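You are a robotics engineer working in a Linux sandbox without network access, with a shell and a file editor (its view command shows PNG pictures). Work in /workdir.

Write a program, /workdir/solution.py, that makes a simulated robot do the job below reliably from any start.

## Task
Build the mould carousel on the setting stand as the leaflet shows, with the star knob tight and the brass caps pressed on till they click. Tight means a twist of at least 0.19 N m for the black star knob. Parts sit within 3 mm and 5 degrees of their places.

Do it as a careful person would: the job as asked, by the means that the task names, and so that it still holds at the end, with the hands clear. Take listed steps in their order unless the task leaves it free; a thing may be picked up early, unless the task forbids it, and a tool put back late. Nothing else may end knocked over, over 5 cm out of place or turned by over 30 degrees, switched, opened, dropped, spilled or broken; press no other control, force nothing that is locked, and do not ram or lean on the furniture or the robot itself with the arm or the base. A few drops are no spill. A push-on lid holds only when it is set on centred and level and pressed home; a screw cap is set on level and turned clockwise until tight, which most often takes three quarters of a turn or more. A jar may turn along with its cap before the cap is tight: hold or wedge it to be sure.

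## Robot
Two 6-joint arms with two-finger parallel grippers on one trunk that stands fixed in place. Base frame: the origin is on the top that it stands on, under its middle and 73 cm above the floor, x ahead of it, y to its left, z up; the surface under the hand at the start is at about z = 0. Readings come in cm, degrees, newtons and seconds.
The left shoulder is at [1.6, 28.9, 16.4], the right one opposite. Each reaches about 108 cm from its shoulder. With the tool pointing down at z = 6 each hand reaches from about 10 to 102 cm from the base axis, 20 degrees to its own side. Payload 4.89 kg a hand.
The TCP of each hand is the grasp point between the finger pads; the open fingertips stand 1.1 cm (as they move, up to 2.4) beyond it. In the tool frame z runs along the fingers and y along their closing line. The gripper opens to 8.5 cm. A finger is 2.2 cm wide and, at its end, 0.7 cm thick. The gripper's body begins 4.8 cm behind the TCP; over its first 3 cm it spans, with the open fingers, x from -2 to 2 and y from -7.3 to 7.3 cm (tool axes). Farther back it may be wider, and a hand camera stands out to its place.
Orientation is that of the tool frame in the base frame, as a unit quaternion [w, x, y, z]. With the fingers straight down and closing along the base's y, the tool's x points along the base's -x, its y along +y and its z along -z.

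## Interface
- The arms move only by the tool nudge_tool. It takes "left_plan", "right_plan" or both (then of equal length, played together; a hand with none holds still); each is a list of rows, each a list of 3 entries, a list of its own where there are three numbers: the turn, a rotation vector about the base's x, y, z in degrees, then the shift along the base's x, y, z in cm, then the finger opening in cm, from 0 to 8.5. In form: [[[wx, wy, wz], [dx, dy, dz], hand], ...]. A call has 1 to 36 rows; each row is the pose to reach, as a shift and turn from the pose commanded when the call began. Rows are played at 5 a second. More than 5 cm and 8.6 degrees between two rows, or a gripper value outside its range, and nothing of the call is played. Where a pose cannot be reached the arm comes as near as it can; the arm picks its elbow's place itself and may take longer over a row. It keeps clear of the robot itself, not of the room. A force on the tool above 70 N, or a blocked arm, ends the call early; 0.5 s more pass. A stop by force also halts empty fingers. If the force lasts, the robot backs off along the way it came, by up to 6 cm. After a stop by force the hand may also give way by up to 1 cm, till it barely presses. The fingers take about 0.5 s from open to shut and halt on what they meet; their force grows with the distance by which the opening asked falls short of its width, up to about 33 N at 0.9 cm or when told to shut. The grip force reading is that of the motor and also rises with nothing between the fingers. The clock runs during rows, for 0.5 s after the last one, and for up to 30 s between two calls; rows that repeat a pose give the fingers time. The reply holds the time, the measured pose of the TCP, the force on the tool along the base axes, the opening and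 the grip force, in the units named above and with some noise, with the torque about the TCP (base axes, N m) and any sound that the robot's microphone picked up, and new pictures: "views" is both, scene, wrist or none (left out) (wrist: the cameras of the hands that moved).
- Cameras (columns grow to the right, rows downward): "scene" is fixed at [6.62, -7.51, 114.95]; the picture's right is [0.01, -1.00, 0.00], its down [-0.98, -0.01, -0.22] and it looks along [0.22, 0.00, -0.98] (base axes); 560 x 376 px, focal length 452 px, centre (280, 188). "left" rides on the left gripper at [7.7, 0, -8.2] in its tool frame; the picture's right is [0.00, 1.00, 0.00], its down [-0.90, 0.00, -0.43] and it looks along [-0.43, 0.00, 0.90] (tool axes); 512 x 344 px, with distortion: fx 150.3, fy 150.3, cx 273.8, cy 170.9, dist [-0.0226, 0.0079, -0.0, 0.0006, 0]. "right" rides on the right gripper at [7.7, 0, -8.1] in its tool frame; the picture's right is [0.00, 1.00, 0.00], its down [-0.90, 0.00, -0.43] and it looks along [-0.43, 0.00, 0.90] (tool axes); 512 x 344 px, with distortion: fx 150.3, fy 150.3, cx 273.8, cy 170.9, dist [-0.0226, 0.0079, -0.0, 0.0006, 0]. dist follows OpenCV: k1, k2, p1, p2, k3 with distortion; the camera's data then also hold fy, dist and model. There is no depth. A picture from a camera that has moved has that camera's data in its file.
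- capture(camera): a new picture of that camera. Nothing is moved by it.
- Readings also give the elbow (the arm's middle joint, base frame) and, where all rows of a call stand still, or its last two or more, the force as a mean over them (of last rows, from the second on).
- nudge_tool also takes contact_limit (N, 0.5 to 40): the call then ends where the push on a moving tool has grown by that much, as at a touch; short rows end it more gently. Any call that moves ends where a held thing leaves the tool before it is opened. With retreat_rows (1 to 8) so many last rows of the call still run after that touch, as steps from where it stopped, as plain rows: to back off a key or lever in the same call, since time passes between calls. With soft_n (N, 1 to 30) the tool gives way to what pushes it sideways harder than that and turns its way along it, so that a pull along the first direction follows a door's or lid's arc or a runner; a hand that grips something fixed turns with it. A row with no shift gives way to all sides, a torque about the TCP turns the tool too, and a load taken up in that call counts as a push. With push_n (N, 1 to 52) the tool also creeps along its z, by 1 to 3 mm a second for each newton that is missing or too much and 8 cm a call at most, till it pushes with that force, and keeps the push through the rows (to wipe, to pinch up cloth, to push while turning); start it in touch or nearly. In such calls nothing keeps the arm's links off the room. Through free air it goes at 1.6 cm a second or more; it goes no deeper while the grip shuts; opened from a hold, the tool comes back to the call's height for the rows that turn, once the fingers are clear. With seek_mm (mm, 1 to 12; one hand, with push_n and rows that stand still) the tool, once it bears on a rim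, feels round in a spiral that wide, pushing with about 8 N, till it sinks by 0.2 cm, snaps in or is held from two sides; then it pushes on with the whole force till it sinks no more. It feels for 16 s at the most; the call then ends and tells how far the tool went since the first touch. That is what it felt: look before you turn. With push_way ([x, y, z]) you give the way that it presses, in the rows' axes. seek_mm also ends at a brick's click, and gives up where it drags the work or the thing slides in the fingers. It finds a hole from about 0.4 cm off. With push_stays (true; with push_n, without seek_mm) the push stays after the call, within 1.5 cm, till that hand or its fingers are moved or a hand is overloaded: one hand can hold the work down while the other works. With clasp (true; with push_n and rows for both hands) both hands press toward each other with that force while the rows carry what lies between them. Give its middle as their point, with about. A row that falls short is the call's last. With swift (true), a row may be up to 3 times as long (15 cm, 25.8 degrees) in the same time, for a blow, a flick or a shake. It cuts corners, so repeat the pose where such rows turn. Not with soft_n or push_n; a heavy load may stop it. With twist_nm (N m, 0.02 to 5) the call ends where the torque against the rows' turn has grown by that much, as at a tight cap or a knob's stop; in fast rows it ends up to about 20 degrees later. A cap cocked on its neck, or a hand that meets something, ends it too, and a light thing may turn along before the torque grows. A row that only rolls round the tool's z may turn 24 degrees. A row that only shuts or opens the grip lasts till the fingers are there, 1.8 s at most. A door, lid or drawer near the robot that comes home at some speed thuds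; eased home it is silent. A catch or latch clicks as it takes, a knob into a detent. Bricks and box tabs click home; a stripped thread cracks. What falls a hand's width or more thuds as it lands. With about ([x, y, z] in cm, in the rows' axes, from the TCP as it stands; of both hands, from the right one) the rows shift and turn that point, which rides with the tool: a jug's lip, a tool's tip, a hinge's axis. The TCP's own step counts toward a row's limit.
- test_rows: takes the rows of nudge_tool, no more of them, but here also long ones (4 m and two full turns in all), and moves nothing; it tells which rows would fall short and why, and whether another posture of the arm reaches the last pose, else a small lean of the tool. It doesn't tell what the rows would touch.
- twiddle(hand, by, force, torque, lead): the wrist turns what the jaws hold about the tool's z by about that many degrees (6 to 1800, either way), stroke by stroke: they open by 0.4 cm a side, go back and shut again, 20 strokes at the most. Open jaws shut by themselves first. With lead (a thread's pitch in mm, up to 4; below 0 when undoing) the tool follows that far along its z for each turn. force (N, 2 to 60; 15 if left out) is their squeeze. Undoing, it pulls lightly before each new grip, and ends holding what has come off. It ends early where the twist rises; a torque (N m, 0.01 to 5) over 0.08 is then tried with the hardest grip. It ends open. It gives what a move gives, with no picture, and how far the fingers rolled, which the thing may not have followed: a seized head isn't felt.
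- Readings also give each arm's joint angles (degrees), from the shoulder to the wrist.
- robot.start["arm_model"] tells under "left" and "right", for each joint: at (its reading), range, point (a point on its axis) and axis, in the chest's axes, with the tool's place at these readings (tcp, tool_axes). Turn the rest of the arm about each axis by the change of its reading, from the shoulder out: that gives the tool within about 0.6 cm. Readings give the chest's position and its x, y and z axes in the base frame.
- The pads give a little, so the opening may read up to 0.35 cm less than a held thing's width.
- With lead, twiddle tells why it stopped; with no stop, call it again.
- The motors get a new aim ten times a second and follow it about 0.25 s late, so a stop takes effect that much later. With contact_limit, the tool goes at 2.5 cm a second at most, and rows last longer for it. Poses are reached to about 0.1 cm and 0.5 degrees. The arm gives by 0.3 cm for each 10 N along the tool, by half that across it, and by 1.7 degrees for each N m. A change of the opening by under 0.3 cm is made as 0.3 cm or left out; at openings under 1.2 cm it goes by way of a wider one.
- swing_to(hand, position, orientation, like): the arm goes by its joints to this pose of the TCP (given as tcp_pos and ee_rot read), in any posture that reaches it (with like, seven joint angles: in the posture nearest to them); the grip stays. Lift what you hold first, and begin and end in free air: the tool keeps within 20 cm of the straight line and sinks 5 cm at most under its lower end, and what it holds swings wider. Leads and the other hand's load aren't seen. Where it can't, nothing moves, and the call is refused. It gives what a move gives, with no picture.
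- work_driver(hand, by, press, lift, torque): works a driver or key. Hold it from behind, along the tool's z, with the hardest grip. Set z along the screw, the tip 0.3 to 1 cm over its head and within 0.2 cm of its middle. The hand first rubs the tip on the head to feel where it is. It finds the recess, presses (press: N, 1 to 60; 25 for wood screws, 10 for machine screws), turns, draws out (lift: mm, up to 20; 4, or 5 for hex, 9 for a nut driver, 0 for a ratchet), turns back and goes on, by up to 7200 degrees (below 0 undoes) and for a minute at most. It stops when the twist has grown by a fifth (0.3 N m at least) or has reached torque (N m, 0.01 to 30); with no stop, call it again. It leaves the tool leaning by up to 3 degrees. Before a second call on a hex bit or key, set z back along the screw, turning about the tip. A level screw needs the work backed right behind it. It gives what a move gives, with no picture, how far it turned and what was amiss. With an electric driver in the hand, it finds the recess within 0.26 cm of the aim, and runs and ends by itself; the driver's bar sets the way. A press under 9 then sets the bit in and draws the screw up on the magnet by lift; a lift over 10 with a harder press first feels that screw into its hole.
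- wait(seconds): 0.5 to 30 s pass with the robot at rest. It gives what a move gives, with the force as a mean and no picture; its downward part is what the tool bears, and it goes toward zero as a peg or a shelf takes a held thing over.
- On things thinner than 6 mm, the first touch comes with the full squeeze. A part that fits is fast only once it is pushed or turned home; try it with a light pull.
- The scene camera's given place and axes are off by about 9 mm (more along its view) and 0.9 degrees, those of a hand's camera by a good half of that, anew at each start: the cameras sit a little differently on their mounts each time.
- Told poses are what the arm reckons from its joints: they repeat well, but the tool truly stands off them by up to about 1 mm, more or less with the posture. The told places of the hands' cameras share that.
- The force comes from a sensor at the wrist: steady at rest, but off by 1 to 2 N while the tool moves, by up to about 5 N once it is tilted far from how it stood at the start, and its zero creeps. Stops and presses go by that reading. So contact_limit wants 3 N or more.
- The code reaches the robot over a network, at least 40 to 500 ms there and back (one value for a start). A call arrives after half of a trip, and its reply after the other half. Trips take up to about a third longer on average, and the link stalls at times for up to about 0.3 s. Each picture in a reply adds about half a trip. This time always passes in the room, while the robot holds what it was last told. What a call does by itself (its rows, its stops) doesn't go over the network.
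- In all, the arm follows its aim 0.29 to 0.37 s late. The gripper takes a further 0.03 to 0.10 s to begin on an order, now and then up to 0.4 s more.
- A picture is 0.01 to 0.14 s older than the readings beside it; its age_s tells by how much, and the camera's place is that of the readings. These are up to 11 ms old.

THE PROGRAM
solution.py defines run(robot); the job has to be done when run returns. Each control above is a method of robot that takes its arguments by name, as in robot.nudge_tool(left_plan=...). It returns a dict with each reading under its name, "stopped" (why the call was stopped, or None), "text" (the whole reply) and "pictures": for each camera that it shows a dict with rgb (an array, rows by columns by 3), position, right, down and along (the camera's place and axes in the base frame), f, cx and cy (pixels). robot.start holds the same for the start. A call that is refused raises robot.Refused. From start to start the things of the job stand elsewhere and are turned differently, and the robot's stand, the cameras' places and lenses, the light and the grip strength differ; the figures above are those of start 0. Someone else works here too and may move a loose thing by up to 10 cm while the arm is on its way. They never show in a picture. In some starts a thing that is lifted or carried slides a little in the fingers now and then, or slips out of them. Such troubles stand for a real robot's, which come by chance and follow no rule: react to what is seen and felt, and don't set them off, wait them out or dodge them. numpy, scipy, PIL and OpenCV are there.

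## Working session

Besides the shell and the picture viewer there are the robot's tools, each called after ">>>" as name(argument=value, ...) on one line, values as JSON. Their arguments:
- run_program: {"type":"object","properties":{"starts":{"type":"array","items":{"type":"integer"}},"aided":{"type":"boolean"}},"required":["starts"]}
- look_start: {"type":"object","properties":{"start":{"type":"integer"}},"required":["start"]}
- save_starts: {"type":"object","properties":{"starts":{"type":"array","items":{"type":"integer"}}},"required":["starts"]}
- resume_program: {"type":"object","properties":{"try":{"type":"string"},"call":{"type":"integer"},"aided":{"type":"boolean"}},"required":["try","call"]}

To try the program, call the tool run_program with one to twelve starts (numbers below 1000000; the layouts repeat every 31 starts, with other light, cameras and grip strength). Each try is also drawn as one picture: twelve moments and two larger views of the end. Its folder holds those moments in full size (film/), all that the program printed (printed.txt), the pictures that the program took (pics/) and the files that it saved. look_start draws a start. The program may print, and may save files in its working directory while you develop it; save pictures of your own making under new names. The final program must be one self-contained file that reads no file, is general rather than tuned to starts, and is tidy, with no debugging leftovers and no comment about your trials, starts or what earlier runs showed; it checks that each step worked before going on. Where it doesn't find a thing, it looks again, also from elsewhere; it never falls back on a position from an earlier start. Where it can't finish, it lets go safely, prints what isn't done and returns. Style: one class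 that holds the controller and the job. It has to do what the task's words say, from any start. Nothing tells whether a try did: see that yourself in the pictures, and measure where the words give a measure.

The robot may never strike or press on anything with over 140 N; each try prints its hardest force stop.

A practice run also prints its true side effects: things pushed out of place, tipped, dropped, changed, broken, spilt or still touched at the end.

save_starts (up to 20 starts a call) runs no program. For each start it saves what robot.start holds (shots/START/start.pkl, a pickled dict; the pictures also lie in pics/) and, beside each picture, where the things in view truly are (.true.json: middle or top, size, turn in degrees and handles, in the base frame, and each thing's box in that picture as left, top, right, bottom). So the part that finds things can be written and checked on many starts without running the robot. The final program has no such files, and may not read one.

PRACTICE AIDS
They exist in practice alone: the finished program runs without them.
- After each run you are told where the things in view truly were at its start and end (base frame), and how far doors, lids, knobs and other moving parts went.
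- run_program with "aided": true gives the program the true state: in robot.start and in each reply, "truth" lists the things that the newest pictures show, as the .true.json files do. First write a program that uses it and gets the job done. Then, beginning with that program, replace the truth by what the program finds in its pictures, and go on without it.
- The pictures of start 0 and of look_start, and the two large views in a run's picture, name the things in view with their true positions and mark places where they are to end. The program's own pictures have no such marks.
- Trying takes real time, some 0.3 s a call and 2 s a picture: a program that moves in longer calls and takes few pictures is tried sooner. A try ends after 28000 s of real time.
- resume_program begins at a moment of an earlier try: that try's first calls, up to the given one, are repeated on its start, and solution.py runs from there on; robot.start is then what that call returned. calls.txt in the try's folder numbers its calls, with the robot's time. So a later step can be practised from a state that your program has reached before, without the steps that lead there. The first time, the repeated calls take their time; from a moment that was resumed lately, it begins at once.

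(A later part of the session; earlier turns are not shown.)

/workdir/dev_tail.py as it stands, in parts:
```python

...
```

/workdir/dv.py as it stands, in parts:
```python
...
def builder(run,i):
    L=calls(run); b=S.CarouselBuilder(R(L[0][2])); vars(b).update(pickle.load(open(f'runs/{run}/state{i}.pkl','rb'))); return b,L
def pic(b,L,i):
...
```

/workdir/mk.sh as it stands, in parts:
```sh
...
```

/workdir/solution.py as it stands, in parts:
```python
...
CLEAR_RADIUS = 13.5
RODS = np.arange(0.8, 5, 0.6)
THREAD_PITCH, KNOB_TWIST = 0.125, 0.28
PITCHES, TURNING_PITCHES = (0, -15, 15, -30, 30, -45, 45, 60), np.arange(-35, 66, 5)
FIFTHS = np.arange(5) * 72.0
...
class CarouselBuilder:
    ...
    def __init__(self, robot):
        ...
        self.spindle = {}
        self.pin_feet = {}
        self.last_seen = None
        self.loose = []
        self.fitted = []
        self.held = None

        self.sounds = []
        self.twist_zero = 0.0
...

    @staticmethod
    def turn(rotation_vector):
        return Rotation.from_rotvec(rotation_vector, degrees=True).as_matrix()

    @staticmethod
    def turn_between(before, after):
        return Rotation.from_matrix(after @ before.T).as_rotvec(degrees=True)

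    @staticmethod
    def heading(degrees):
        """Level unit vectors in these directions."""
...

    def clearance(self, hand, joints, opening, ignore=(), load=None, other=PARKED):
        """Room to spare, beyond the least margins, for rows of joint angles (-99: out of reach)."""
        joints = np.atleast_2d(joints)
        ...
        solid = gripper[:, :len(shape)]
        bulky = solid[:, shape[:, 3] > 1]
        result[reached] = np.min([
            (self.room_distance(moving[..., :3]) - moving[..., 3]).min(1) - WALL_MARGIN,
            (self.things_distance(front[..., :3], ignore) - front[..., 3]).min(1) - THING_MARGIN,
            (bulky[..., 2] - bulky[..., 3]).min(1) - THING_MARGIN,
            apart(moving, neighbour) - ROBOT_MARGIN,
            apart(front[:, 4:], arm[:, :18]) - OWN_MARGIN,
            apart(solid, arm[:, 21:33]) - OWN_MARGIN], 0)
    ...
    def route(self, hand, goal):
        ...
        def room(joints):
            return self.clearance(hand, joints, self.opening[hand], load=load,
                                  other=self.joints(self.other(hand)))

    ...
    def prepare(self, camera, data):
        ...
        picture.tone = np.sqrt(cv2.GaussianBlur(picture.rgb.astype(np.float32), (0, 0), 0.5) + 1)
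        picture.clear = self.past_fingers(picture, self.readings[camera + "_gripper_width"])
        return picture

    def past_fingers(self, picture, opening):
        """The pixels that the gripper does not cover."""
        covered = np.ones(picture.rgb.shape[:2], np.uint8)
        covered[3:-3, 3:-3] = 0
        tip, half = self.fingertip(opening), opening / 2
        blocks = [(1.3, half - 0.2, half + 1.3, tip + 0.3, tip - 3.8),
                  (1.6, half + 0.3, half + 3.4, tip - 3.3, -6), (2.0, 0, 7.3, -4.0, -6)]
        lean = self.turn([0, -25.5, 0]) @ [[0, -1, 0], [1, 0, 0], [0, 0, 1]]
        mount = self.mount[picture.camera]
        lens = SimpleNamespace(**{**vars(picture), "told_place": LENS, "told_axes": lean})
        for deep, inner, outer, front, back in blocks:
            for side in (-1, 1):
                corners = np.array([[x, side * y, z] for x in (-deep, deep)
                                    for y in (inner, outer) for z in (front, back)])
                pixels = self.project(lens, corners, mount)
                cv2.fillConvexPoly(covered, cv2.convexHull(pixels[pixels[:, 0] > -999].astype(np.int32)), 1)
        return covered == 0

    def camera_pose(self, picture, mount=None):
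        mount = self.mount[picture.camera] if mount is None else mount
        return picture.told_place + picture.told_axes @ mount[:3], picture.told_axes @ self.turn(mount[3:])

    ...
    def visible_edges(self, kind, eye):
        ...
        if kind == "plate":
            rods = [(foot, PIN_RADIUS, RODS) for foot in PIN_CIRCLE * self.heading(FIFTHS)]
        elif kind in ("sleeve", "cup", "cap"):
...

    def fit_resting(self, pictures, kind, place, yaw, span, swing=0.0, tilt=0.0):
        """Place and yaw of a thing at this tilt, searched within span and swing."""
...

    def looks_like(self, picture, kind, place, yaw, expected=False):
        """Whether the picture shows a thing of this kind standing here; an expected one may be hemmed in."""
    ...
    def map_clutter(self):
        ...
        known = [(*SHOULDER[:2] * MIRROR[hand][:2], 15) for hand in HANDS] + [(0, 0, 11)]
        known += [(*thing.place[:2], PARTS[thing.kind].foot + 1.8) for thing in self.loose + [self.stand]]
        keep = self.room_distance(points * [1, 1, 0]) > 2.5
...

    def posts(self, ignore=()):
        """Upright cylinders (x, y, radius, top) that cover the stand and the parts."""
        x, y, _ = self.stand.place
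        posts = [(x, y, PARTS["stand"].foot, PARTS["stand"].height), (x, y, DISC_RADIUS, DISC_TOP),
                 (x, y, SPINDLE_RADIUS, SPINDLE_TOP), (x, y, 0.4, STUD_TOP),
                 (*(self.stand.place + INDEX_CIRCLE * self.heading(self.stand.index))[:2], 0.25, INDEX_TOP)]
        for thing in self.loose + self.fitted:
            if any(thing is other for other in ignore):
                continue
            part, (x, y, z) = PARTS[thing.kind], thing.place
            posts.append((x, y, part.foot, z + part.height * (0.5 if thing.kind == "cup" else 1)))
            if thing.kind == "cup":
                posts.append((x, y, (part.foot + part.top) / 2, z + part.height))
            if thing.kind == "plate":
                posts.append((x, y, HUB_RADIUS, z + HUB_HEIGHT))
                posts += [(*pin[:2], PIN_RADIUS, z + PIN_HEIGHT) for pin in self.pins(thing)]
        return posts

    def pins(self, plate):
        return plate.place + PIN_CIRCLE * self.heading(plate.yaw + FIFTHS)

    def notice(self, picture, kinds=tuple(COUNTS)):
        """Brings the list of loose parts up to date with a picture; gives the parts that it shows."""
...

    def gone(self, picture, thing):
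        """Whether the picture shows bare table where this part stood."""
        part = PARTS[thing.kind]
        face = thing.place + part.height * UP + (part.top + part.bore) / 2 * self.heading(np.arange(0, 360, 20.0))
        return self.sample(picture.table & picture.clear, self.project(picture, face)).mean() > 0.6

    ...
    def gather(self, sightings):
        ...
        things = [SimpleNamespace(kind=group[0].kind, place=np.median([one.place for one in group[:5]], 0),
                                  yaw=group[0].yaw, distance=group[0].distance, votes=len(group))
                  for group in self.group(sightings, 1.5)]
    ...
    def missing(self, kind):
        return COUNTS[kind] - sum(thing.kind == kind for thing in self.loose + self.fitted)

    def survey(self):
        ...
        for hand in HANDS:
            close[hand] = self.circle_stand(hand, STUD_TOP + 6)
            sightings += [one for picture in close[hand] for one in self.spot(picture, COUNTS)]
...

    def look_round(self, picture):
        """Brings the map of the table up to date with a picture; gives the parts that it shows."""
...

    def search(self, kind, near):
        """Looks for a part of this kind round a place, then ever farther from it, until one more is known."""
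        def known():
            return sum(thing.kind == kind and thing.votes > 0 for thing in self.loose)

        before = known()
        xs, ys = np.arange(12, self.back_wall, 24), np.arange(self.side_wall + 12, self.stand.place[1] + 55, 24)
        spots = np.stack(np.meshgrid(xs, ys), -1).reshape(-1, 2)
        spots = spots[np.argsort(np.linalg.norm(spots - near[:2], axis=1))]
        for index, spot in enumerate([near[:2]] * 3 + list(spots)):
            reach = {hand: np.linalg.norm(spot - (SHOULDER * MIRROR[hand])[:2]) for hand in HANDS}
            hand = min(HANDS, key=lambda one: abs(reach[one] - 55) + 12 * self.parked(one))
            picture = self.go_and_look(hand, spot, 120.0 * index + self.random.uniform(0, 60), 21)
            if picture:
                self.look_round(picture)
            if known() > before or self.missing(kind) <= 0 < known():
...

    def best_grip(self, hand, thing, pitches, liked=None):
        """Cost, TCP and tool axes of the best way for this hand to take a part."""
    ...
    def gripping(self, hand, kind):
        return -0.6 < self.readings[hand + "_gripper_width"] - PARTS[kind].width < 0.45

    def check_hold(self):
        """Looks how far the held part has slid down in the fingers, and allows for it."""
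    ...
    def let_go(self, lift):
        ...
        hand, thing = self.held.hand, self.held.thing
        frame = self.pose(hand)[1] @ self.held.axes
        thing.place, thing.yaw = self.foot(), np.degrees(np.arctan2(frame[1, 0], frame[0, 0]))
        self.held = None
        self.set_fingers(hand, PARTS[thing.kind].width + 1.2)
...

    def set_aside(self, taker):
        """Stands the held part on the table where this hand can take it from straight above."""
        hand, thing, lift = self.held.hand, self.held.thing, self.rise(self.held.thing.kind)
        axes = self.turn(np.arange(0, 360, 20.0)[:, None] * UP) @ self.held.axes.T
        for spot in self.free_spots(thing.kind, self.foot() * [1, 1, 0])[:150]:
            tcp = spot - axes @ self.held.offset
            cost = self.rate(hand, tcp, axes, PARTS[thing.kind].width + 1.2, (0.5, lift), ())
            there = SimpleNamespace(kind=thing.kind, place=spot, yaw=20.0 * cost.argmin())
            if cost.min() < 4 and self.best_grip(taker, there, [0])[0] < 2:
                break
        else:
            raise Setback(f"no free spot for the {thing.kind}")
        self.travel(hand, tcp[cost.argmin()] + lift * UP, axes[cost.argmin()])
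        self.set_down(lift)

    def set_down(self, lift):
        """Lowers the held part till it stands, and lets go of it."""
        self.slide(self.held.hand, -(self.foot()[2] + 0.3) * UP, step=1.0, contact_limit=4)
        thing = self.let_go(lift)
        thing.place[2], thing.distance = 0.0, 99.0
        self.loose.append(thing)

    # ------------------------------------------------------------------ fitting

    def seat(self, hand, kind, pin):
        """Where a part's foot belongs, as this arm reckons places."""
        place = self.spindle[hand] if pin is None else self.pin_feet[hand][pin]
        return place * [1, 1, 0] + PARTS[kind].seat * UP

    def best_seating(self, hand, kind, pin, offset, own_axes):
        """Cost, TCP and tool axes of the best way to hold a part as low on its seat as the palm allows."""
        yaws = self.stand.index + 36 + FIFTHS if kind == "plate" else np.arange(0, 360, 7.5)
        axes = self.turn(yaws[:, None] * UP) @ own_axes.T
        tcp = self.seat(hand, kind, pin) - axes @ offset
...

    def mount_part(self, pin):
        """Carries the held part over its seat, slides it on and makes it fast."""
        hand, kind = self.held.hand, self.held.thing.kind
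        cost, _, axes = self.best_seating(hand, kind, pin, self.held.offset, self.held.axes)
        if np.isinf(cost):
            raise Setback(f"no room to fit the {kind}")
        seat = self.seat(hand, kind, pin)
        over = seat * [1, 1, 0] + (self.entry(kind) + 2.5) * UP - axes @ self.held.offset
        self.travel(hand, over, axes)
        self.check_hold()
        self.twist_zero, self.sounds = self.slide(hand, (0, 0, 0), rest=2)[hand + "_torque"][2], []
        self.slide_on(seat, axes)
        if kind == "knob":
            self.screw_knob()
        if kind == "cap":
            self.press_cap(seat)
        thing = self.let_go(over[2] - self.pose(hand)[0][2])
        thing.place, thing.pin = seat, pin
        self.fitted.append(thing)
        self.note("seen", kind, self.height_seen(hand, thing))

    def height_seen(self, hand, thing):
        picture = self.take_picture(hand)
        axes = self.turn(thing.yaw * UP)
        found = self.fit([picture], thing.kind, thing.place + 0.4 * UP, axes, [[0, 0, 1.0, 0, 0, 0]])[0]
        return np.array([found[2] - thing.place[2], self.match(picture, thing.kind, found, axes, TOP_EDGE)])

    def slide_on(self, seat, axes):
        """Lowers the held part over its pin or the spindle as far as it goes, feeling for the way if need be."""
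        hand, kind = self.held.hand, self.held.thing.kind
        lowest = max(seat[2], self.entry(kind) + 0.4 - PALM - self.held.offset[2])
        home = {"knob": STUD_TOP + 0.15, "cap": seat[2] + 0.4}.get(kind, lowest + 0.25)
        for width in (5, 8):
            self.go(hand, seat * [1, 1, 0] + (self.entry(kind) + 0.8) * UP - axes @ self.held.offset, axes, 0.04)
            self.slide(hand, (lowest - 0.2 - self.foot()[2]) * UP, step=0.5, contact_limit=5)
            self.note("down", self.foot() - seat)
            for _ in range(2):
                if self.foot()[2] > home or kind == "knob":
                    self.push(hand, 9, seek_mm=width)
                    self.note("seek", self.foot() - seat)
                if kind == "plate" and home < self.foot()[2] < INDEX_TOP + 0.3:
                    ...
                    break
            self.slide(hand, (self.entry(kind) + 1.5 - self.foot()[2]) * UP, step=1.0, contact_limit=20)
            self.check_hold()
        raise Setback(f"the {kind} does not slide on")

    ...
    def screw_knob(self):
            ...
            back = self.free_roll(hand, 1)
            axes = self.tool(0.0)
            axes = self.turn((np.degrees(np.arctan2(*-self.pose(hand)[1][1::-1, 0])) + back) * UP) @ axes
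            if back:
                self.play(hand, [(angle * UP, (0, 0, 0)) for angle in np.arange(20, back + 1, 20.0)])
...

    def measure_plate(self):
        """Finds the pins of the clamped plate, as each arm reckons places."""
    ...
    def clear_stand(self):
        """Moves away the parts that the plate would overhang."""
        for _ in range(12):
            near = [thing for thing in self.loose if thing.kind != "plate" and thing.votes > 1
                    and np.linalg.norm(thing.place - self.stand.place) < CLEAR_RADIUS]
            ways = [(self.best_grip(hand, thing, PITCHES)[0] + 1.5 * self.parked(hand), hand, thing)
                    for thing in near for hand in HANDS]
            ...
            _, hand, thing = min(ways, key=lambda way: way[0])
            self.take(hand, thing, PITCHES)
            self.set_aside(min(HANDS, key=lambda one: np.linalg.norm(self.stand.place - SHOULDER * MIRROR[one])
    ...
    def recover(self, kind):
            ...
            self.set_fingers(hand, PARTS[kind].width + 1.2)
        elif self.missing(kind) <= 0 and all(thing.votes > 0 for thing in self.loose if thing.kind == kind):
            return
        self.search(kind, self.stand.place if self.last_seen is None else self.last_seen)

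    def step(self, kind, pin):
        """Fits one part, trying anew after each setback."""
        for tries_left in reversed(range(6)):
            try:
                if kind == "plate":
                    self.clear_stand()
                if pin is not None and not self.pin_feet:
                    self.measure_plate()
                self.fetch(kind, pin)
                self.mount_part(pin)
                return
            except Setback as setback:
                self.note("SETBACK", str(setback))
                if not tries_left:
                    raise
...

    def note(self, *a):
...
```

```bash
cd /workdir && python - <<'EOF'
from ed import *
sub('a_head',"\nRODS = np.arange(0.8, 5, 0.6)","")
sub('f_see',"(foot, PIN_RADIUS, RODS)","(foot, PIN_RADIUS, np.arange(0.8, 5, 0.6))")
sub('b_class','''        self.pin_feet = {}
''','')
sub('b_class','''        self.held = None

''','''        self.held = None
''')
# ---------------- clearance
sub('d_move','''    def clearance(self, hand, joints, opening, ignore=(), load=None, other=PARKED):
        """Room to spare, beyond the least margins, for rows of joint angles (-99: out of reach)."""''',
'''    def clearance(self, hand, joints, opening, ignore=(), load=None, other=PARKED, floor=-9.0):
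        """Room to spare, beyond the least margins, for rows of joint angles (-99: out of reach).

        The fingers and their load have to stay over floor, the bulkier links over the table.
        """''')
sub('d_move','''        bulky = solid[:, shape[:, 3] > 1]
''','''        bulky = np.hstack([arm[:, 21:], solid[:, shape[:, 3] > 1]])
''')
sub('d_move','''            (bulky[..., 2] - bulky[..., 3]).min(1) - THING_MARGIN,
''','''            (bulky[..., 2] - bulky[..., 3]).min(1) - THING_MARGIN,
            (gripper[..., 2] - gripper[..., 3]).min(1) - floor,
''')
sub('d_move','''                                  other=self.joints(self.other(hand)))''','''                                  other=self.joints(self.other(hand)), floor=1.0)''')
# ---------------- pictures
swap('e_pic','past_fingers','''
    def past_fingers(self, picture, opening):
        """The pixels that the gripper does not cover."""
        clear = np.pad(np.ones(np.subtract(picture.rgb.shape[:2], 6), bool), 3)
        tip, half = self.fingertip(opening), opening / 2
        blocks = [(1.3, half - 0.2, half + 1.3, tip + 0.3, tip - 3.8),
                  (1.6, half + 0.3, half + 3.4, tip - 3.3, -6), (2.0, 0, 7.3, -4.0, -6)]
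        lean = self.turn([0, -25.5, 0]) @ [[0, -1, 0], [1, 0, 0], [0, 0, 1]]
        in_tool_frame = SimpleNamespace(**{**vars(picture), "told_place": LENS, "told_axes": lean})
        for deep, inner, outer, front, back in blocks:
            for side in (-1, 1):
                clear &= ~self.covered(in_tool_frame, np.array(
                    [[x, side * y, z] for x in (-deep, deep) for y in (inner, outer) for z in (front, back)]))
        return clear

    def covered(self, picture, corners):
        """The pixels that a convex body with these corners covers."""
        pixels = self.project(picture, corners)
        hull = cv2.convexHull(pixels[pixels[:, 0] > -999].astype(np.int32))
        return cv2.fillConvexPoly(np.zeros(picture.rgb.shape[:2], np.uint8), hull, 1) > 0
''')
# ---------------- seeing
swap('f_see','fit_resting','''
    def fit_resting(self, pictures, kind, place, yaw, span, swing=0.0, tilt=0):
        """Place and yaw of a thing at this tilt, searched within span and swing."""
        axes = self.frame(yaw, tilt)
        lever = PARTS[kind].height / 2 * axes[:, 2] if tilt else np.zeros(3)
        moves = [[span, 0, 0, 0, 0, 0], [0, span, 0, 0, 0, 0]]
        if swing:
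            moves.append([*np.cross(lever, np.radians(swing) * UP), 0, 0, swing])
        place, axes = self.fit(pictures, kind, place, axes, moves)
        return place, self.yaw_of(axes)
''')
swap('f_see','looks_like','''
    def face(self, thing):
        """Points on a thing's top face, or within its body when it has fallen."""
        part = PARTS[thing.kind]
        own = (part.height * (0.7 if thing.tilt else 1) * UP
               + (part.top + part.bore) / 2 * self.heading(np.arange(0, 360, 20.0)))
        return thing.place + own @ self.frame(thing.yaw, thing.tilt).T

    def looks_like(self, picture, thing, expected=False):
        """Whether the picture shows this thing; an expected one may be hemmed in."""
        kind, part, place, axes = thing.kind, PARTS[thing.kind], thing.place, self.frame(thing.yaw, thing.tilt)
        edges = self.trace(picture, kind, place, axes)
        if edges.share < (0.6 if expected else 0.8):
            return False
        pixels, normals = edges.pixels[edges.silhouette], edges.normals[edges.silhouette]
        colour = self.coloured(picture, kind)
        band = max(2.8, 0.3 * picture.focal[0] / np.linalg.norm(place - self.camera_pose(picture)[0]))
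        face, around = self.project(picture, self.face(thing)), pixels + band * normals
        if not (self.sample(colour, face).mean() > (0.5 if expected else 0.7)
                and self.sample(colour, pixels - 1.5 * normals).mean() > (0.35 if expected else 0.5)
                and self.sample(picture.table, around).mean() > (0.25 if expected else 0.55)
                and self.sample(colour, around).mean() < (0.6 if expected else 0.3)
                and np.median(self.edge_strength(picture, pixels, normals)) > 0.17):
            return False
        bright = picture.tone.mean(2)
        shade = np.log(np.median(self.sample(bright, pixels - 1.5 * normals))
                       / np.median(self.sample(bright, pixels + 2 * band * normals)))
        if thing.tilt:
            return kind != "knob" or shade < -0.08
        middle = self.project(picture, place + part.height * UP + 0.1 * self.heading(FIFTHS))
        hole = np.log(np.median(self.sample(bright, face)) / self.sample(bright, middle).mean())
        if kind == "knob":
            lobed = self.match(picture, kind, place, axes, TOP_EDGE) - self.match(
                picture, kind, place, self.frame(thing.yaw + 30), TOP_EDGE)
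            return shade < -0.08 and hole < 0.08 and lobed > 0.075
        if part.bore:
            dark = hole > 0.04 or kind == "collar" or self.sample(colour, middle).mean() < 0.6
            return dark and self.match(picture, kind, place, axes, MARK) > 0.2
        return {"plate": shade > 0.05, "stand": shade < 0.05}.get(kind, True)

    def likeness(self, pictures, thing):
        """How well a thing's whole outline, and the table just outside it, agree with the pictures."""
        total = 0.0
        for picture in pictures:
            edges = self.trace(picture, thing.kind, thing.place, self.frame(thing.yaw, thing.tilt))
            if edges.silhouette.any():
                pixels, normals = edges.pixels[edges.silhouette], edges.normals[edges.silhouette]
                outside, inside = (self.sample(picture.table, pixels + side * normals).mean() for side in (2, -2))
                total += self.edge_strength(picture, edges.pixels, edges.normals).mean() + 0.3 * (outside - inside)
        return total
''')
swap('f_see','spot','''
    def spot(self, picture, kinds, lost=()):
        """The things of these kinds that the picture shows on the table; lost kinds may have fallen over."""
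        lens, cell = self.camera_pose(picture)[0], 0.25
        reach = min(1.2 * lens[2] + 10, 50)
        xs = np.arange(max(lens[0] - reach, -8), min(lens[0] + reach, self.back_wall + 3), cell)
        ys = np.arange(max(lens[1] - reach, self.side_wall - 3), lens[1] + reach, cell)
        found = []

        def worth_a_look(kind, spot):
            return (np.linalg.norm(spot[:2] - lens[:2]) < reach - 4 and not self.hidden(picture, spot, kind)
                    and all(one.kind != kind or np.linalg.norm(self.middle(one) - spot) > 2 for one in found))

        for kind in kinds:
            for thing in self.loose:
                if thing.kind == kind and thing.votes > 1 and worth_a_look(kind, self.middle(thing)):
                    seen = self.settle([picture], kind, self.middle(thing), thing.tilt, [thing.yaw])
                    if self.looks_like(picture, seen, np.linalg.norm(seen.place - thing.place) < 0.6):
                        found.append(seen)
            part = PARTS[kind]
            ground = np.stack(np.broadcast_arrays(xs[:, None], ys, 0.65 * part.height), -1)
            colour = self.sample(self.coloured(picture, kind) & picture.clear, self.project(picture, ground))
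            radius = part.top + 0.7 if kind == "stand" else (part.foot + part.top) / 2
            half = int((radius + 1.2) / cell)
            away = cell * np.hypot(*np.mgrid[-half:half + 1, -half:half + 1])
            body = (away < 0.9 * radius) & (away > max(part.bore if part.height < 2 else 0, radius - 2.5))
            around = (away > radius + 0.4) & (away < radius + 1.2)
            response = cv2.filter2D(colour, -1, body / body.sum() - around / around.sum(),
                                    borderType=cv2.BORDER_CONSTANT)
            peaks = (response == ndimage.maximum_filter(response, 15)) & (response > 0.4)
            for spot in ground[peaks] * [1, 1, 0]:
                if worth_a_look(kind, spot):
                    fits = [self.settle([picture], kind, spot, tilt)
                            for tilt in [0, *(FALLEN.get(kind, ()) if kind in lost else ())]]
                    fits = [seen for seen in fits if self.looks_like(picture, seen)]
                    found += sorted(fits, key=lambda seen: -self.likeness([picture], seen))[:1]
        for seen in found:
            seen.picture, seen.distance = picture, np.linalg.norm(seen.place - lens)
        return found
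''')
swap('f_see','settle','''
    def settle(self, pictures, kind, spot, tilt=0, yaws=range(0, 360, 40)):
        """The thing of this kind and tilt that fits the pictures best, with its middle about over spot."""
        lying, fits = 0 < tilt < 180, []
        for yaw in yaws if lying else [0.0]:
            place = (spot + self.posture(kind, tilt)[0] * UP
                     - PARTS[kind].height / 2 * self.frame(yaw, tilt)[:, 2] * [1, 1, 0])
            span = 0.5 + 0.15 * PARTS[kind].height + 0.6 * (kind == "stand")
            swing = 22 if lying else {"knob": 30, "stand": 45}.get(kind, 0)
            if kind == "plate":
                place = self.fit_resting(pictures, kind, place, yaw, 1.5)[0]
                yaw = self.yaw_of(self.fit(pictures, kind, place, np.eye(3), [[0, 0, 0, 0, 0, 36]])[1])
                span, swing = 0.2, 3
            place, yaw = self.fit_resting(pictures, kind, place, yaw, span, swing, tilt)
            fits.append(SimpleNamespace(kind=kind, place=place, yaw=yaw, tilt=tilt))
        return max(fits, key=lambda seen: self.likeness(pictures, seen)) if lying else fits[0]
''')
# ---------------- world
sub('g_world',"known += [(*thing.place[:2], PARTS[thing.kind].foot + 1.8) for thing in self.loose + [self.stand]]",
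 "known += [(*self.middle(thing)[:2], self.extent(thing)[0] + 1.8) for thing in self.loose + [self.stand]]")
sub('c_kin','''    @staticmethod
    def fingertip(''','''    @staticmethod
    def extent(thing):
        """Radius and top of an upright cylinder round a thing's middle that covers it."""
        part = PARTS[thing.kind]
        if 0 < thing.tilt < 180:
            return np.hypot(part.foot, part.height / 2) - 0.2, 2 * part.foot
        return part.foot, thing.place[2] + (0 if thing.tilt else part.height)

    @staticmethod
    def fingertip(''')
swap('g_world','posts','''
    def posts(self, ignore=()):
        """Upright cylinders (x, y, radius, top) that cover the stand and the parts."""
        x, y, _ = self.stand.place
        posts = [(x, y, *self.extent(self.stand)), (x, y, DISC_RADIUS, DISC_TOP),
                 (x, y, SPINDLE_RADIUS, SPINDLE_TOP), (x, y, STUD_RADIUS, STUD_TOP),
                 (*(self.stand.place + INDEX_CIRCLE * self.heading(self.stand.index))[:2], 0.25, INDEX_TOP)]
        for thing in self.loose + self.fitted:
            if any(thing is other for other in ignore):
                continue
            x, y, _ = self.middle(thing) if thing.tilt else thing.place
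            radius, top = self.extent(thing)
            if thing.kind == "cup" and not thing.tilt:
                posts.append((x, y, (radius + PARTS["cup"].top) / 2, top))
                top -= PARTS["cup"].height / 2
            posts.append((x, y, radius, top))
            if thing.kind == "plate":
                posts.append((x, y, HUB_RADIUS, thing.place[2] + HUB_HEIGHT))
                posts += [(*pin[:2], PIN_RADIUS, thing.place[2] + PIN_HEIGHT)
                          for pin in thing.place + PIN_CIRCLE * self.heading(thing.yaw + FIFTHS)]
        return posts
''')
swap('g_world','pins','')
swap('g_world','notice','''
    def notice(self, picture, lost):
        """Brings the list of loose parts up to date with a picture; gives the parts that it shows."""
        shown = []
        kinds = [kind for kind in COUNTS if sum(thing.kind == kind for thing in self.fitted) < COUNTS[kind]]
        for seen in self.spot(picture, kinds, lost):
            near = [thing for thing in self.loose if thing.kind == seen.kind
                    and np.linalg.norm(self.middle(thing) - self.middle(seen)) < PARTS[thing.kind].foot]
            thing = near[0] if near else SimpleNamespace(kind=seen.kind, votes=0, tilt=None)
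            if not near:
                self.loose.append(thing)
            if thing.tilt != seen.tilt:
                thing.tilt, thing.distance, thing.doubtful = seen.tilt, np.inf, seen.kind in FALLEN
            if (seen.distance < max(thing.distance, 22)
                    or np.linalg.norm(thing.place - seen.place) > 0.025 * seen.distance):
                thing.place, thing.yaw, thing.distance = seen.place, seen.yaw, seen.distance
            thing.votes = max(thing.votes, 0) + (2 if seen.distance < 27 else 1)
            shown.append(thing)
        self.loose = [thing for thing in self.loose
                      if any(thing is other for other in shown) or not self.gone(picture, thing)]
        return shown
''')
swap('g_world','gone','''
    def gone(self, picture, thing):
        """Whether the picture shows bare table where this part was."""
        return self.sample(picture.table & picture.clear, self.project(picture, self.face(thing))).mean() > 0.6
''')
sub('g_world',"yaw=group[0].yaw, distance=group[0].distance, votes=len(group))","yaw=group[0].yaw, tilt=0, distance=group[0].distance, votes=len(group),\n                                  doubtful=False)")
sub('g_world',"sum(thing.kind == kind for thing in self.loose + self.fitted)\n","sum(thing.kind == kind and thing.votes > 0 for thing in self.loose + self.fitted)\n")
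sub('g_world',"self.circle_stand(hand, STUD_TOP + 6)","self.circle(hand, self.stand.place, STUD_TOP + 6)")
swap('g_world','circle_stand','''
    def circle(self, hand, spot, height):
        """Pictures of a spot from three sides, so that the camera's errors cancel."""
        pictures = [self.go_and_look(hand, spot, yaw, height) for yaw in (-120, 0, 120)]
        return [picture for picture in pictures if picture]
''')
swap('g_world','look_round','''
    def look_round(self, picture, lost=()):
        """Brings the map of the table up to date with a picture; gives the parts that it shows."""
        shown = self.notice(picture, lost)
        self.carve(picture)
        self.map_clutter()
        return shown

    def looker(self, spot):
        """The hand that is best placed to look at a spot."""
        return min(HANDS, key=lambda hand: 12 * self.parked(hand)
                   + abs(np.linalg.norm(spot[:2] - (SHOULDER * MIRROR[hand])[:2]) - 55))

    def examine(self, thing):
        """Finds from three sides whether a part stands, lies or is upside down."""
        spot = self.middle(thing)
        pictures = self.circle(self.looker(spot), spot, PARTS[thing.kind].height + 9)
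        fits = [self.settle(pictures, thing.kind, spot, tilt) for tilt in [0, *FALLEN[thing.kind]]]
        best = max(fits, key=lambda seen: self.likeness(pictures, seen))
        vars(thing).update(vars(best), distance=20.0, doubtful=False,
                           votes=2 * sum(self.looks_like(picture, best, True) for picture in pictures))
        self.note("examined", thing.kind, thing.place, thing.yaw, thing.tilt, thing.votes, np.array([self.likeness(pictures, seen) for seen in fits]))
''')
swap('g_world','search','''
    def search(self, kind, near):
        """Looks for a part of this kind round a place, then ever farther from it, until one more is known."""
        missing = self.missing(kind)
        xs, ys = np.arange(8, self.back_wall, 24), np.arange(self.side_wall + 12, self.stand.place[1] + 55, 24)
        spots = np.stack(np.meshgrid(xs, ys), -1).reshape(-1, 2)
        spots = spots[np.argsort(np.linalg.norm(spots - near[:2], axis=1))]
        for index, spot in enumerate([near[:2]] * 3 + list(spots)):
            picture = self.go_and_look(self.looker(spot), spot, 120.0 * index + self.random.uniform(0, 60), 21)
            if picture:
                self.look_round(picture, [kind])
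            missing = max(missing, self.missing(kind))
            if self.missing(kind) < missing:
                return
''')
# ---------------- picking
sub('h_pick','''    @staticmethod
    def rise(''','''    def turning_grip(self, kind, tilts, pitches):
        """Where a fallen part's foot lies in the tool frame, for fingers that clear the table at both tilts."""
        angles = np.radians(np.stack(pitches, -1))
        ups = np.stack([np.sin(angles), -np.cos(angles)], -1)
        heights = (ups[..., 1] * self.fingertip(PARTS[kind].width) - FINGER_HALF_WIDTH * np.abs(ups[..., 0])
                   + [np.subtract(*self.posture(kind, tilt)) for tilt in tilts])
        return np.insert(np.linalg.solve(ups, heights[..., None])[..., 0], 1, 0.0, axis=-1)

    @staticmethod
    def rise(''')
swap('h_pick','best_grip','''
    def best_grip(self, hand, thing, leaning, liked=None):
        """The best way for this hand to take a part, and the tilt and the tool's pitch at which to put it down.

        A fallen part is taken so that a change of pitch stands it up, or lays it down if it is upside down.
        """
        kind, tilt = thing.kind, thing.tilt
        period = 180 if 0 < tilt < 180 else {"plate": 36, "knob": 60}.get(kind, 15)
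        turns, pitches = (v.ravel() for v in np.meshgrid(
            np.arange(0, 360, period), TURNING_PITCHES if tilt else PITCHES if leaning else [0]))
        axes = self.tool(thing.yaw + turns, pitches)
        yaws, after, goal = thing.yaw + 0 * turns, pitches, 0
        if tilt:
            goal = min(FALLEN[kind]) if tilt == 180 else 0
            backward = pitches > TURNING_PITCHES.mean() if tilt == 180 else turns == 0
            yaws = thing.yaw + turns + np.where(backward, 0, 180)
            after = pitches + np.where(backward, goal - tilt, tilt - goal)
            offsets = self.turning_grip(kind, (tilt, goal), (pitches, after))
        else:
            offsets = self.grip_point(kind, axes)
        turnable = (np.abs(after - TURNING_PITCHES.mean()) <= np.ptp(TURNING_PITCHES) / 2) | (not tilt)
        tcp = thing.place - np.einsum("nij,nj->ni", axes, offsets)
        cost = self.rate(hand, tcp, axes, PARTS[kind].width + 2 * FINGER_GAP,
                         np.linspace(0.2, self.rise(kind), 4), [thing])
        cost += np.abs(pitches + after - 2 * TURNING_PITCHES.mean() * bool(tilt)) / 24 + 6 * ~turnable
        if liked is not None:
            cost -= 1.5 * (np.abs(axes - liked).max((1, 2)) < 0.1)
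        best = cost.argmin()
        return SimpleNamespace(cost=cost[best], tcp=tcp[best], axes=axes[best], yaw=yaws[best], offset=offsets[best],
                               tilt=goal if turnable[best] else tilt, pitch=(after if turnable[best] else pitches)[best])
''')
swap('h_pick','take','''
    def take(self, hand, thing, leaning):
        """Looks at a part from close above, takes it and lifts it."""
        kind, width, lift, liked = thing.kind, PARTS[thing.kind].width, self.rise(thing.kind) * UP, None
        for _ in range(4):
            grip = self.best_grip(hand, thing, leaning, liked)
            if np.isinf(grip.cost):
                raise Setback(f"no room to take the {kind}")
            tcp, axes = self.pose(hand)
            if liked is not None and np.linalg.norm(grip.tcp + lift - tcp) < 1.2 and np.abs(grip.axes - axes).max() < 0.1:
                break
            self.opening[hand] = width + 2 * FINGER_GAP
            self.last_seen = thing.place
            self.travel(hand, grip.tcp + lift, grip.axes)
            if not any(thing is shown for shown in self.look_round(self.take_picture(hand))) or thing.doubtful:
                thing.votes -= 4
                raise Setback(f"the {kind} is not where it was seen")
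            liked = grip.axes
        else:
            raise Setback(f"the {kind} does not keep its place")
        self.go(hand, grip.tcp + lift, grip.axes, 0.08)
        if self.slide(hand, grip.tcp - self.pose(hand)[0], step=1.0, contact_limit=5)["stopped"]:
            self.slide(hand, lift)
            thing.votes -= 2
            raise Setback(f"the fingers met something on the way to the {kind}")
        self.set_fingers(hand, width - 1.3)
        if not self.gripping(hand, kind):
            self.set_fingers(hand, width + 2 * FINGER_GAP)
            self.slide(hand, lift)
            thing.votes -= 2
            raise Setback(f"the fingers did not close on the {kind}")
        picture = self.take_picture(hand)
        tcp, axes = self.pose(hand)
        place = np.append((tcp + axes @ grip.offset)[:2], thing.place[2])
        swing = 4.0 if kind in ("plate", "knob") and not thing.tilt else 0.0
        place, yaw = self.fit_resting([picture], kind, place, grip.yaw, 0.25, swing, thing.tilt)
        seen = axes.T @ (place - tcp)
        self.held = SimpleNamespace(hand=hand, thing=thing, offset=seen * [1, 0, 1], aside=seen[1], tilt=grip.tilt,
                                    pitch=grip.pitch, axes=axes.T @ self.frame(yaw, thing.tilt))
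        self.loose = [other for other in self.loose if other is not thing]
        if self.slide(hand, lift, step=2.0)["stopped"] or not self.gripping(hand, kind):
            raise Setback(f"the {kind} did not come up with the hand")
''')
sub('h_pick',"- PARTS[kind].width < 0.45","- PARTS[kind].width < 0.65")
swap('h_pick','check_hold','')
sub('h_pick','''        frame = self.pose(hand)[1] @ self.held.axes
        thing.place, thing.yaw = self.foot(), np.degrees(np.arctan2(frame[1, 0], frame[0, 0]))
''','''        thing.place, thing.yaw = self.foot(), self.yaw_of(self.pose(hand)[1] @ self.held.axes)
''')
swap('h_pick','set_aside','''
    def set_aside(self, taker):
        """Puts the held part on the table, as upright as the grip allows, where this hand can take it well."""
        hand, kind, tilt = self.held.hand, self.held.thing.kind, self.held.tilt
        lift, rest = self.rise(kind), self.posture(kind, tilt)[0]
        axes = self.tool(np.arange(0, 360, 20.0), self.held.pitch)
        for spot in self.free_spots(kind, self.foot() * [1, 1, 0])[:150]:
            tcp = spot + rest * UP - axes @ self.held.offset
            cost = self.rate(hand, tcp, axes, PARTS[kind].width + 1.2, (0.5, lift), ())
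            there = SimpleNamespace(kind=kind, place=spot + rest * UP, tilt=tilt,
                                    yaw=self.yaw_of(axes[cost.argmin()] @ self.held.axes))
            if cost.min() < 4 and self.best_grip(taker, there, False).cost < 2:
                break
        else:
            raise Setback(f"no free spot for the {kind}")
        self.travel(hand, tcp[cost.argmin()] + lift * UP, axes[cost.argmin()])
        self.slide(hand, (rest - 0.3 - self.foot()[2]) * UP, step=1.0, contact_limit=4)
        if not self.gripping(hand, kind):
            raise Setback(f"the {kind} has left the fingers")
        thing = self.let_go(lift)
        thing.place[2], thing.distance, thing.doubtful, thing.tilt = rest, np.inf, bool(thing.tilt), tilt
        self.loose.append(thing)
''')
swap('h_pick','set_down','')
# ---------------- fitting
swap('i_fit','seat','''
    def seat(self, hand, kind, pin):
        """Where a part's foot belongs, as this arm reckons places."""
        place = self.spindle[hand] + PARTS[kind].seat * UP
        return place if pin is None else place + PIN_CIRCLE * self.heading(self.plate().yaw + FIFTHS[pin])

    def plate(self):
        return next(thing for thing in self.fitted if thing.kind == "plate")
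''')
swap('i_fit','fetch','''
    def settle_doubts(self):
        for thing in self.loose:
            if thing.doubtful:
                self.examine(thing)

    def fetch(self, kind, pin):
        """Takes a part from straight above, by a hand that can fit it; moves or rights it first if need be."""
        upright = self.tool(0.0)
        fitters = {hand: self.best_seating(hand, kind, pin, self.grip_point(kind, upright), upright.T)[0]
                   for hand in HANDS}
        if np.isinf(min(fitters.values())):
            raise Setback(f"neither hand has room to fit the {kind}")
        for _ in range(5):
            self.settle_doubts()
            ways = []
            for thing in self.loose:
                for hand in HANDS if thing.kind == kind and thing.votes > 0 else ():
                    extra = 20 * max(2 - thing.votes, 0) + 0.5 * self.parked(hand)
                    direct = np.inf if thing.tilt else self.best_grip(hand, thing, False).cost + fitters[hand]
                    ways.append((direct + extra, hand, thing, False))
                    if direct > 7:
                        ways.append((self.best_grip(hand, thing, True).cost + 8 + extra, hand, thing, True))
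            if not ways:
                raise Setback(f"no loose {kind} is to be seen")
            cost, hand, thing, leaning = min(ways, key=lambda way: way[0])
            if np.isinf(cost):
                raise Setback(f"no room to take the {kind}")
            self.take(hand, thing, leaning)
            if not leaning:
                return
            self.set_aside(min(fitters, key=fitters.get))
        raise Setback(f"the {kind} could not be taken from above")
''')
swap('i_fit','mount_part','''
    def mount_part(self, pin):
        """Carries the held part over its seat, slides it on and makes it fast."""
        hand, kind = self.held.hand, self.held.thing.kind
        cost, _, axes = self.best_seating(hand, kind, pin, self.held.offset, self.held.axes)
        if np.isinf(cost):
            raise Setback(f"no room to fit the {kind}")
        seat = self.seat(hand, kind, pin)
        over = seat * [1, 1, 0] + (self.entry(kind) + 2.5) * UP - axes @ self.held.offset
        self.travel(hand, over, axes)
        self.twist_zero, self.sounds = self.slide(hand, (0, 0, 0), rest=2)[hand + "_torque"][2], []
        self.slide_on(pin, axes)
        if kind == "knob":
            self.screw_knob()
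        if kind == "cap":
            self.press_cap(seat)
        thing = self.let_go(over[2] - self.pose(hand)[0][2])
        thing.place, thing.pin = seat, pin
        self.fitted.append(thing)
        self.note("seen", kind, self.take_picture(hand).camera)

    def aim(self, pin):
        """Looks how far the held part has slid down in the fingers, and where its seat is: the plate has play."""
        hand, kind = self.held.hand, self.held.thing.kind
        if not self.gripping(hand, kind):
            raise Setback(f"the {kind} has left the fingers")
        picture, part, axes = self.take_picture(hand), PARTS[kind], self.pose(hand)[1]
        aside = self.held.aside * axes[:, 1]
        place = self.foot() + aside
        found = self.fit([picture], kind, place - 0.5 * UP, axes @ self.held.axes, [[0, 0, 0.8, 0, 0, 0]])[0]
        self.note("slip", kind, (place - found)[2], self.held.offset.copy(), self.held.aside)
        if (place - found)[2] > 0.12:
            self.held.offset += axes.T @ (found - place)
        if pin is None:
            return self.seat(hand, kind, pin)
        rim = found + (part.foot + 0.15) * self.heading(np.arange(0, 360, 20.0))
        picture.clear &= ~self.covered(picture, np.vstack([rim, rim + part.height * UP]))
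        place, yaw = self.fit_resting([picture], "carousel", self.seat(hand, "plate", None), self.plate().yaw, 0.25, 4.5)
        self.note("aim", place - self.spindle[hand], (yaw - self.plate().yaw + 180) % 360 - 180)
        return np.append((place + PIN_CIRCLE * self.heading(yaw + FIFTHS[pin]) - aside)[:2], part.seat)
''')
swap('i_fit','height_seen','')
swap('i_fit','measure_plate','')
sub('i_fit','def slide_on(self, seat, axes):','def slide_on(self, pin, axes):')
sub('i_fit','''        lowest = max(seat[2], self.entry(kind) + 0.4 - PALM - self.held.offset[2])
        home = {"knob": STUD_TOP + 0.15, "cap": seat[2] + 0.4}.get(kind, lowest + 0.25)
        for width in (5, 8):
''','''        for width in (4, 7):
            seat = self.aim(pin)
            lowest = max(seat[2], self.entry(kind) + 0.4 - PALM - self.held.offset[2])
            home = {"knob": STUD_TOP + 0.15, "cap": seat[2] + 0.4}.get(kind, lowest + 0.2)
''')
sub('i_fit','''            self.slide(hand, (self.entry(kind) + 1.5 - self.foot()[2]) * UP, step=1.0, contact_limit=20)
            self.check_hold()
''','''            self.slide(hand, (self.entry(kind) + 2.5 - self.foot()[2]) * UP, step=1.0, contact_limit=20)
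''')
sub('i_fit','''            axes = self.tool(0.0)
            axes = self.turn((np.degrees(np.arctan2(*-self.pose(hand)[1][1::-1, 0])) + back) * UP) @ axes
''','''            axes = self.tool(self.yaw_of(self.pose(hand)[1]) + back)
''')
sub('i_fit','''        for _ in range(12):
            near =''','''        for _ in range(12):
            self.settle_doubts()
            near =''')
sub('i_fit',"self.best_grip(hand, thing, PITCHES)[0] + 1.5","self.best_grip(hand, thing, True).cost + 1.5")
sub('i_fit',"self.take(hand, thing, PITCHES)","self.take(hand, thing, True)")
sub('i_fit',"        elif self.missing(kind) <= 0 and all(thing.votes > 0 for thing in self.loose if thing.kind == kind):\n","        elif self.missing(kind) <= 0:\n")
swap('i_fit','step','''
    def step(self, kind, pin):
        """Fits one part, trying anew after each setback."""
        setback = None
        for _ in range(7):
            try:
                if setback:
                    self.recover(kind)
                if kind == "plate":
                    self.clear_stand()
                self.fetch(kind, pin)
                self.mount_part(pin)
                return
            except Setback as error:
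                self.note("SETBACK", str(error))
                setback = error
        raise setback
''')
sub('a_head',"np.arange(-35, 66, 5)","np.arange(-40, 71, 5)")
EOF
./mk.sh dev1.py dev_tail.py && python -m pyflakes solution.py 2>/dev/null | head; cat t_world.py fake.py | head -70
```

```text
from ds import *
import solution as S, sys, time
from types import SimpleNamespace as NS
np.set_printoptions(precision=2,suppress=True,linewidth=200)
B=S.CarouselBuilder; ims=[]
for s in map(int,sys.argv[1:]):
    b,P,L=load(f'005_start{s}',B); b.find_walls(P[:2]); t=time.time()
    F=[f for p in P[2:] for f in b.spot(p,S.PARTS)]; t1=time.time(); b.calibrate(F)
    print(s,'t',round(t1-t),round(time.time()-t1),b.mount['left'],b.mount['right'])
    G=b.group(F,1.5); T=truth(s); E=[]
    for g in G:
        m=np.median([f.place for f in g],0); tr=[t[1] for t in T if t[0]==g[0].kind and np.linalg.norm(t[1][:2]-m[:2])<2]
        if tr: E.append((m-tr[0])[:2])
    print(' '.join(f"{g[0].kind[:3]}{len(g)}:{np.std([f.place for f in g],0).max():.2f}" for g in G)); print('err',np.mean(E,0),np.std(E,0))
    st=max((g for g in G if g[0].kind=='stand'),key=len)
    b.loose=[NS(kind=g[0].kind,place=np.median([f.place for f in g],0),yaw=g[0].yaw) for g in G if g[0].kind!='stand' and len(g)>1]
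    for h in S.HANDS:
        pl,y=b.fit_standing([p for p in P[12:] if p.camera==h],'stand',st[0].place,st[0].yaw,.4,3); print(h,pl,round(y,2),end=' ')
    b.stand=NS(kind='stand',place=pl,yaw=y); b.stand.index=b.find_index_pin(P[12:]); print(b.stand.index%360,b.redness)
    b.find_walls(P); t=time.time(); b.leaflet=b.find_leaflet(P[2:12]); print(b.back_wall,b.side_wall,b.leaflet,round(time.time()-t))
    b.unseen_origin=np.array([-5,b.side_wall+1,.6]); b.unseen=np.ones((int(b.back_wall+5),int(80-b.side_wall),27),bool)
    for p in P: b.carve(p)
    b.map_clutter(); H=np.zeros((80,180,3),np.uint8)
    for q in b.clutter_points: H[int(74.5-q[0]),int(82-q[1])]=(min(255,60+q[2]*12),max(0,200-q[2]*8),0)
    H=cv2.resize(H,None,fx=4,fy=4,interpolation=0)
    for th in b.loose+[b.stand]: cv2.circle(H,(int((82-th.place[1])*4),int((74.5-th.place[0])*4)),int(4*S.PARTS[th.kind].foot),(255,255,255))
    im=P[7].rgb.copy()
    for u in b.trace(P[7],'leaflet',b.leaflet.place,b.turn(b.leaflet.yaw*S.UP)).pixels: im[int(u[1]),int(u[0])]=(255,0,255)
    im2=P[4].rgb.copy()
    for u in b.trace(P[4],'leaflet',b.leaflet.place,b.turn(b.leaflet.yaw*S.UP)).pixels: im2[int(u[1]),int(u[0])]=(255,0,255)
    ims.append(np.hstack([H,im[:320],im2[:320,150:]]))
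sheet(ims,1)
# kinematic stand-in for checking plans offline
import pickle,numpy as np,copy
from scipy.spatial.transform import Rotation as Rot
class Fake:
    class Refused(Exception): pass
    def __init__(s,start,B):
        s.start=pickle.load(open(f'shots/{start}/start.pkl','rb')); s.st=dict(s.start); s.B=B; s.n=0
    def nudge_tool(s,views=None,**k):
        for h in('left','right'):
            if h+'_plan' in k:
                rows=k[h+'_plan']; assert len(rows)<=36; s.n+=len(rows)
                q=s.st[h+'_ee_rot']; R0=Rot.from_quat([q[1],q[2],q[3],q[0]]); p0=np.array(s.st[h+'_tcp_pos']); pl,Rl=p0,R0
                for w,d,g in rows:
                    p=p0+d; R=Rot.from_rotvec(w,degrees=True)*R0
                    assert np.linalg.norm(p-pl)<=5 and np.degrees((R*Rl.inv()).magnitude())<=8.6,(p-pl,np.degrees((R*Rl.inv()).magnitude())); pl,Rl=p,R
                j=np.degrees(s.B.joints_for(h,p,R.as_matrix())[0]); assert np.isfinite(j).all()
                q=R.as_quat(); s.st=dict(s.st); s.st.update({h+'_tcp_pos':p.tolist(),h+'_ee_rot':[q[3],q[0],q[1],q[2]],h+'_joint angles':np.insert(j,2,0).tolist()})
        return s.st
    def capture(s,camera): return s.start
```

```bash
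cd /workdir && cat src_v1/*.py > old_solution.py && python - <<'EOF'
s=open('dv.py').read()
s=s.replace("'rb'))); return b,L","'rb')))\n    for t in b.loose+b.fitted+[b.stand]: vars(t).setdefault('tilt',0); vars(t).setdefault('doubtful',False)\n    return b,L")
open('dv.py','w').write(s)
EOF
cat > t_reg.py <<'EOF'
from dv import *
import old_solution as O, time, collections
for run in ('010_start0','010_start13','010_start17','010_start20'):
    b,L=builder(run,0); o=O.CarouselBuilder(R(L[0][2])); vars(o).update(vars(b)); known=b.loose+[b.stand]
    C=[i for i,x in enumerate(L) if x[0]=='capture'][:16]
    for name,bb in (('old',o),('new',b)):
        bb.loose=[]; t=time.time(); good=collections.Counter(); bad=[]; err=[]
        for i in C:
            for f in bb.spot(pic(bb,L,i),S.PARTS):
                d=min([np.linalg.norm(k.place-f.place) for k in known if k.kind==f.kind])
                if d<1.5: good[f.kind]+=1; err.append(d)
                else: bad.append((f.kind,f.place[:2].round().tolist()))
        print(run,name,round(time.time()-t),[good[k] for k in S.PARTS],'err %.3f'%np.mean(err),bad)
b,L=builder('010_start0',14)
for i in (481,494,496,501,503,533,652):
    t=time.time(); F=b.spot(pic(b,L,i),['cup'],['cup']); print(i,round(time.time()-t,1),[(f.place,round(f.yaw),f.tilt) for f in F])
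P=[pic(b,L,i) for i in (494,496,501)]
for tilt in (0,95.5,180):
    f=b.settle(P,'cup',np.array([30.6,-21.7,0]),tilt); print(f,b.likeness(P,f))
EOF
python t_reg.py
```

```text
010_start0 old 20 [7, 7, 9, 3, 11, 46, 38, 47, 0] err 0.111 [('cap', [54.0, 42.0])]
010_start0 new 19 [7, 7, 12, 3, 11, 46, 39, 47, 0] err 0.113 [('cap', [54.0, 42.0]), ('cap', [54.0, 56.0])]
010_start13 old 21 [6, 5, 3, 12, 11, 35, 40, 49, 0] err 0.105 [('cap', [55.0, 34.0]), ('stand', [-2.0, 1.0])]
010_start13 new 20 [6, 5, 3, 12, 11, 35, 42, 49, 0] err 0.107 [('cap', [55.0, 34.0]), ('stand', [-2.0, 1.0]), ('cap', [33.0, -5.0])]
010_start17 old 18 [5, 6, 11, 2, 12, 52, 34, 40, 0] err 0.113 [('cap', [54.0, 42.0]), ('cap', [62.0, 48.0])]
010_start17 new 18 [5, 7, 11, 2, 12, 52, 33, 40, 0] err 0.108 [('cap', [54.0, 43.0]), ('cap', [54.0, 55.0]), ('cap', [62.0, 48.0])]
010_start20 old 20 [3, 7, 10, 9, 13, 38, 34, 56, 0] err 0.148 [('cap', [54.0, 2.0]), ('cap', [54.0, 16.0])]
010_start20 new 20 [3, 9, 10, 9, 13, 38, 36, 56, 0] err 0.153 [('cap', [54.0, 2.0]), ('cap', [54.0, 16.0])]
481 2.9 [(array([ 32.11, -20.02,   2.29]), -131, 95.5)]
494 1.4 [(array([ 32.1 , -19.87,   2.29]), -131, 95.5)]
496 2.9 [(array([ 32.22, -19.91,   2.29]), -132, 95.5)]
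501 7.9 [(array([ 32.1 , -19.9 ,   2.29]), -130, 95.5)]
503 0.8 [(array([ 32.14, -19.86,   2.29]), -132, 95.5)]
533 2.8 [(array([ 32.22, -19.89,   2.29]), -132, 95.5)]
652 2.3 [(array([ 32.06, -19.83,   2.29]), -129, 95.5)]
namespace(kind='cup', place=array([ 30.73, -21.27,   0.  ]), yaw=np.float64(-0.0), tilt=0) 1.0840509
namespace(kind='cup', place=array([ 32.15, -19.9 ,   2.29]), yaw=np.float64(-131.63378437500003), tilt=95.5) 2.402678
namespace(kind='cup', place=array([ 30.52, -21.9 ,   4.6 ]), yaw=np.float64(-0.0), tilt=180) 1.4648046
```

```bash
cd /workdir && cat > t_x.py <<'EOF'
from dv import *
ims=[]
for run,pts in (('010_start0',[(54,42),(54,56)]),('010_start13',[(55,34),(33,-5)]),('010_start17',[(62,48)]),('010_start20',[(54,2)])):
    b,L=builder(run,0); b.loose=[]
    C=[i for i,x in enumerate(L) if x[0]=='capture'][:16]
    for i in C:
        p=pic(b,L,i)
        for f in b.spot(p,['cap']):
            if min(np.linalg.norm(f.place[:2]-q) for q in pts)<1.5: ims.append(crop(b,p,f.place+[0,0,1],45,200,.8,pts=b.trace(p,'cap',f.place,np.eye(3)).pixels[::6]))
sheet(ims,6)
EOF
python t_x.py
```

```text
(no output)
```

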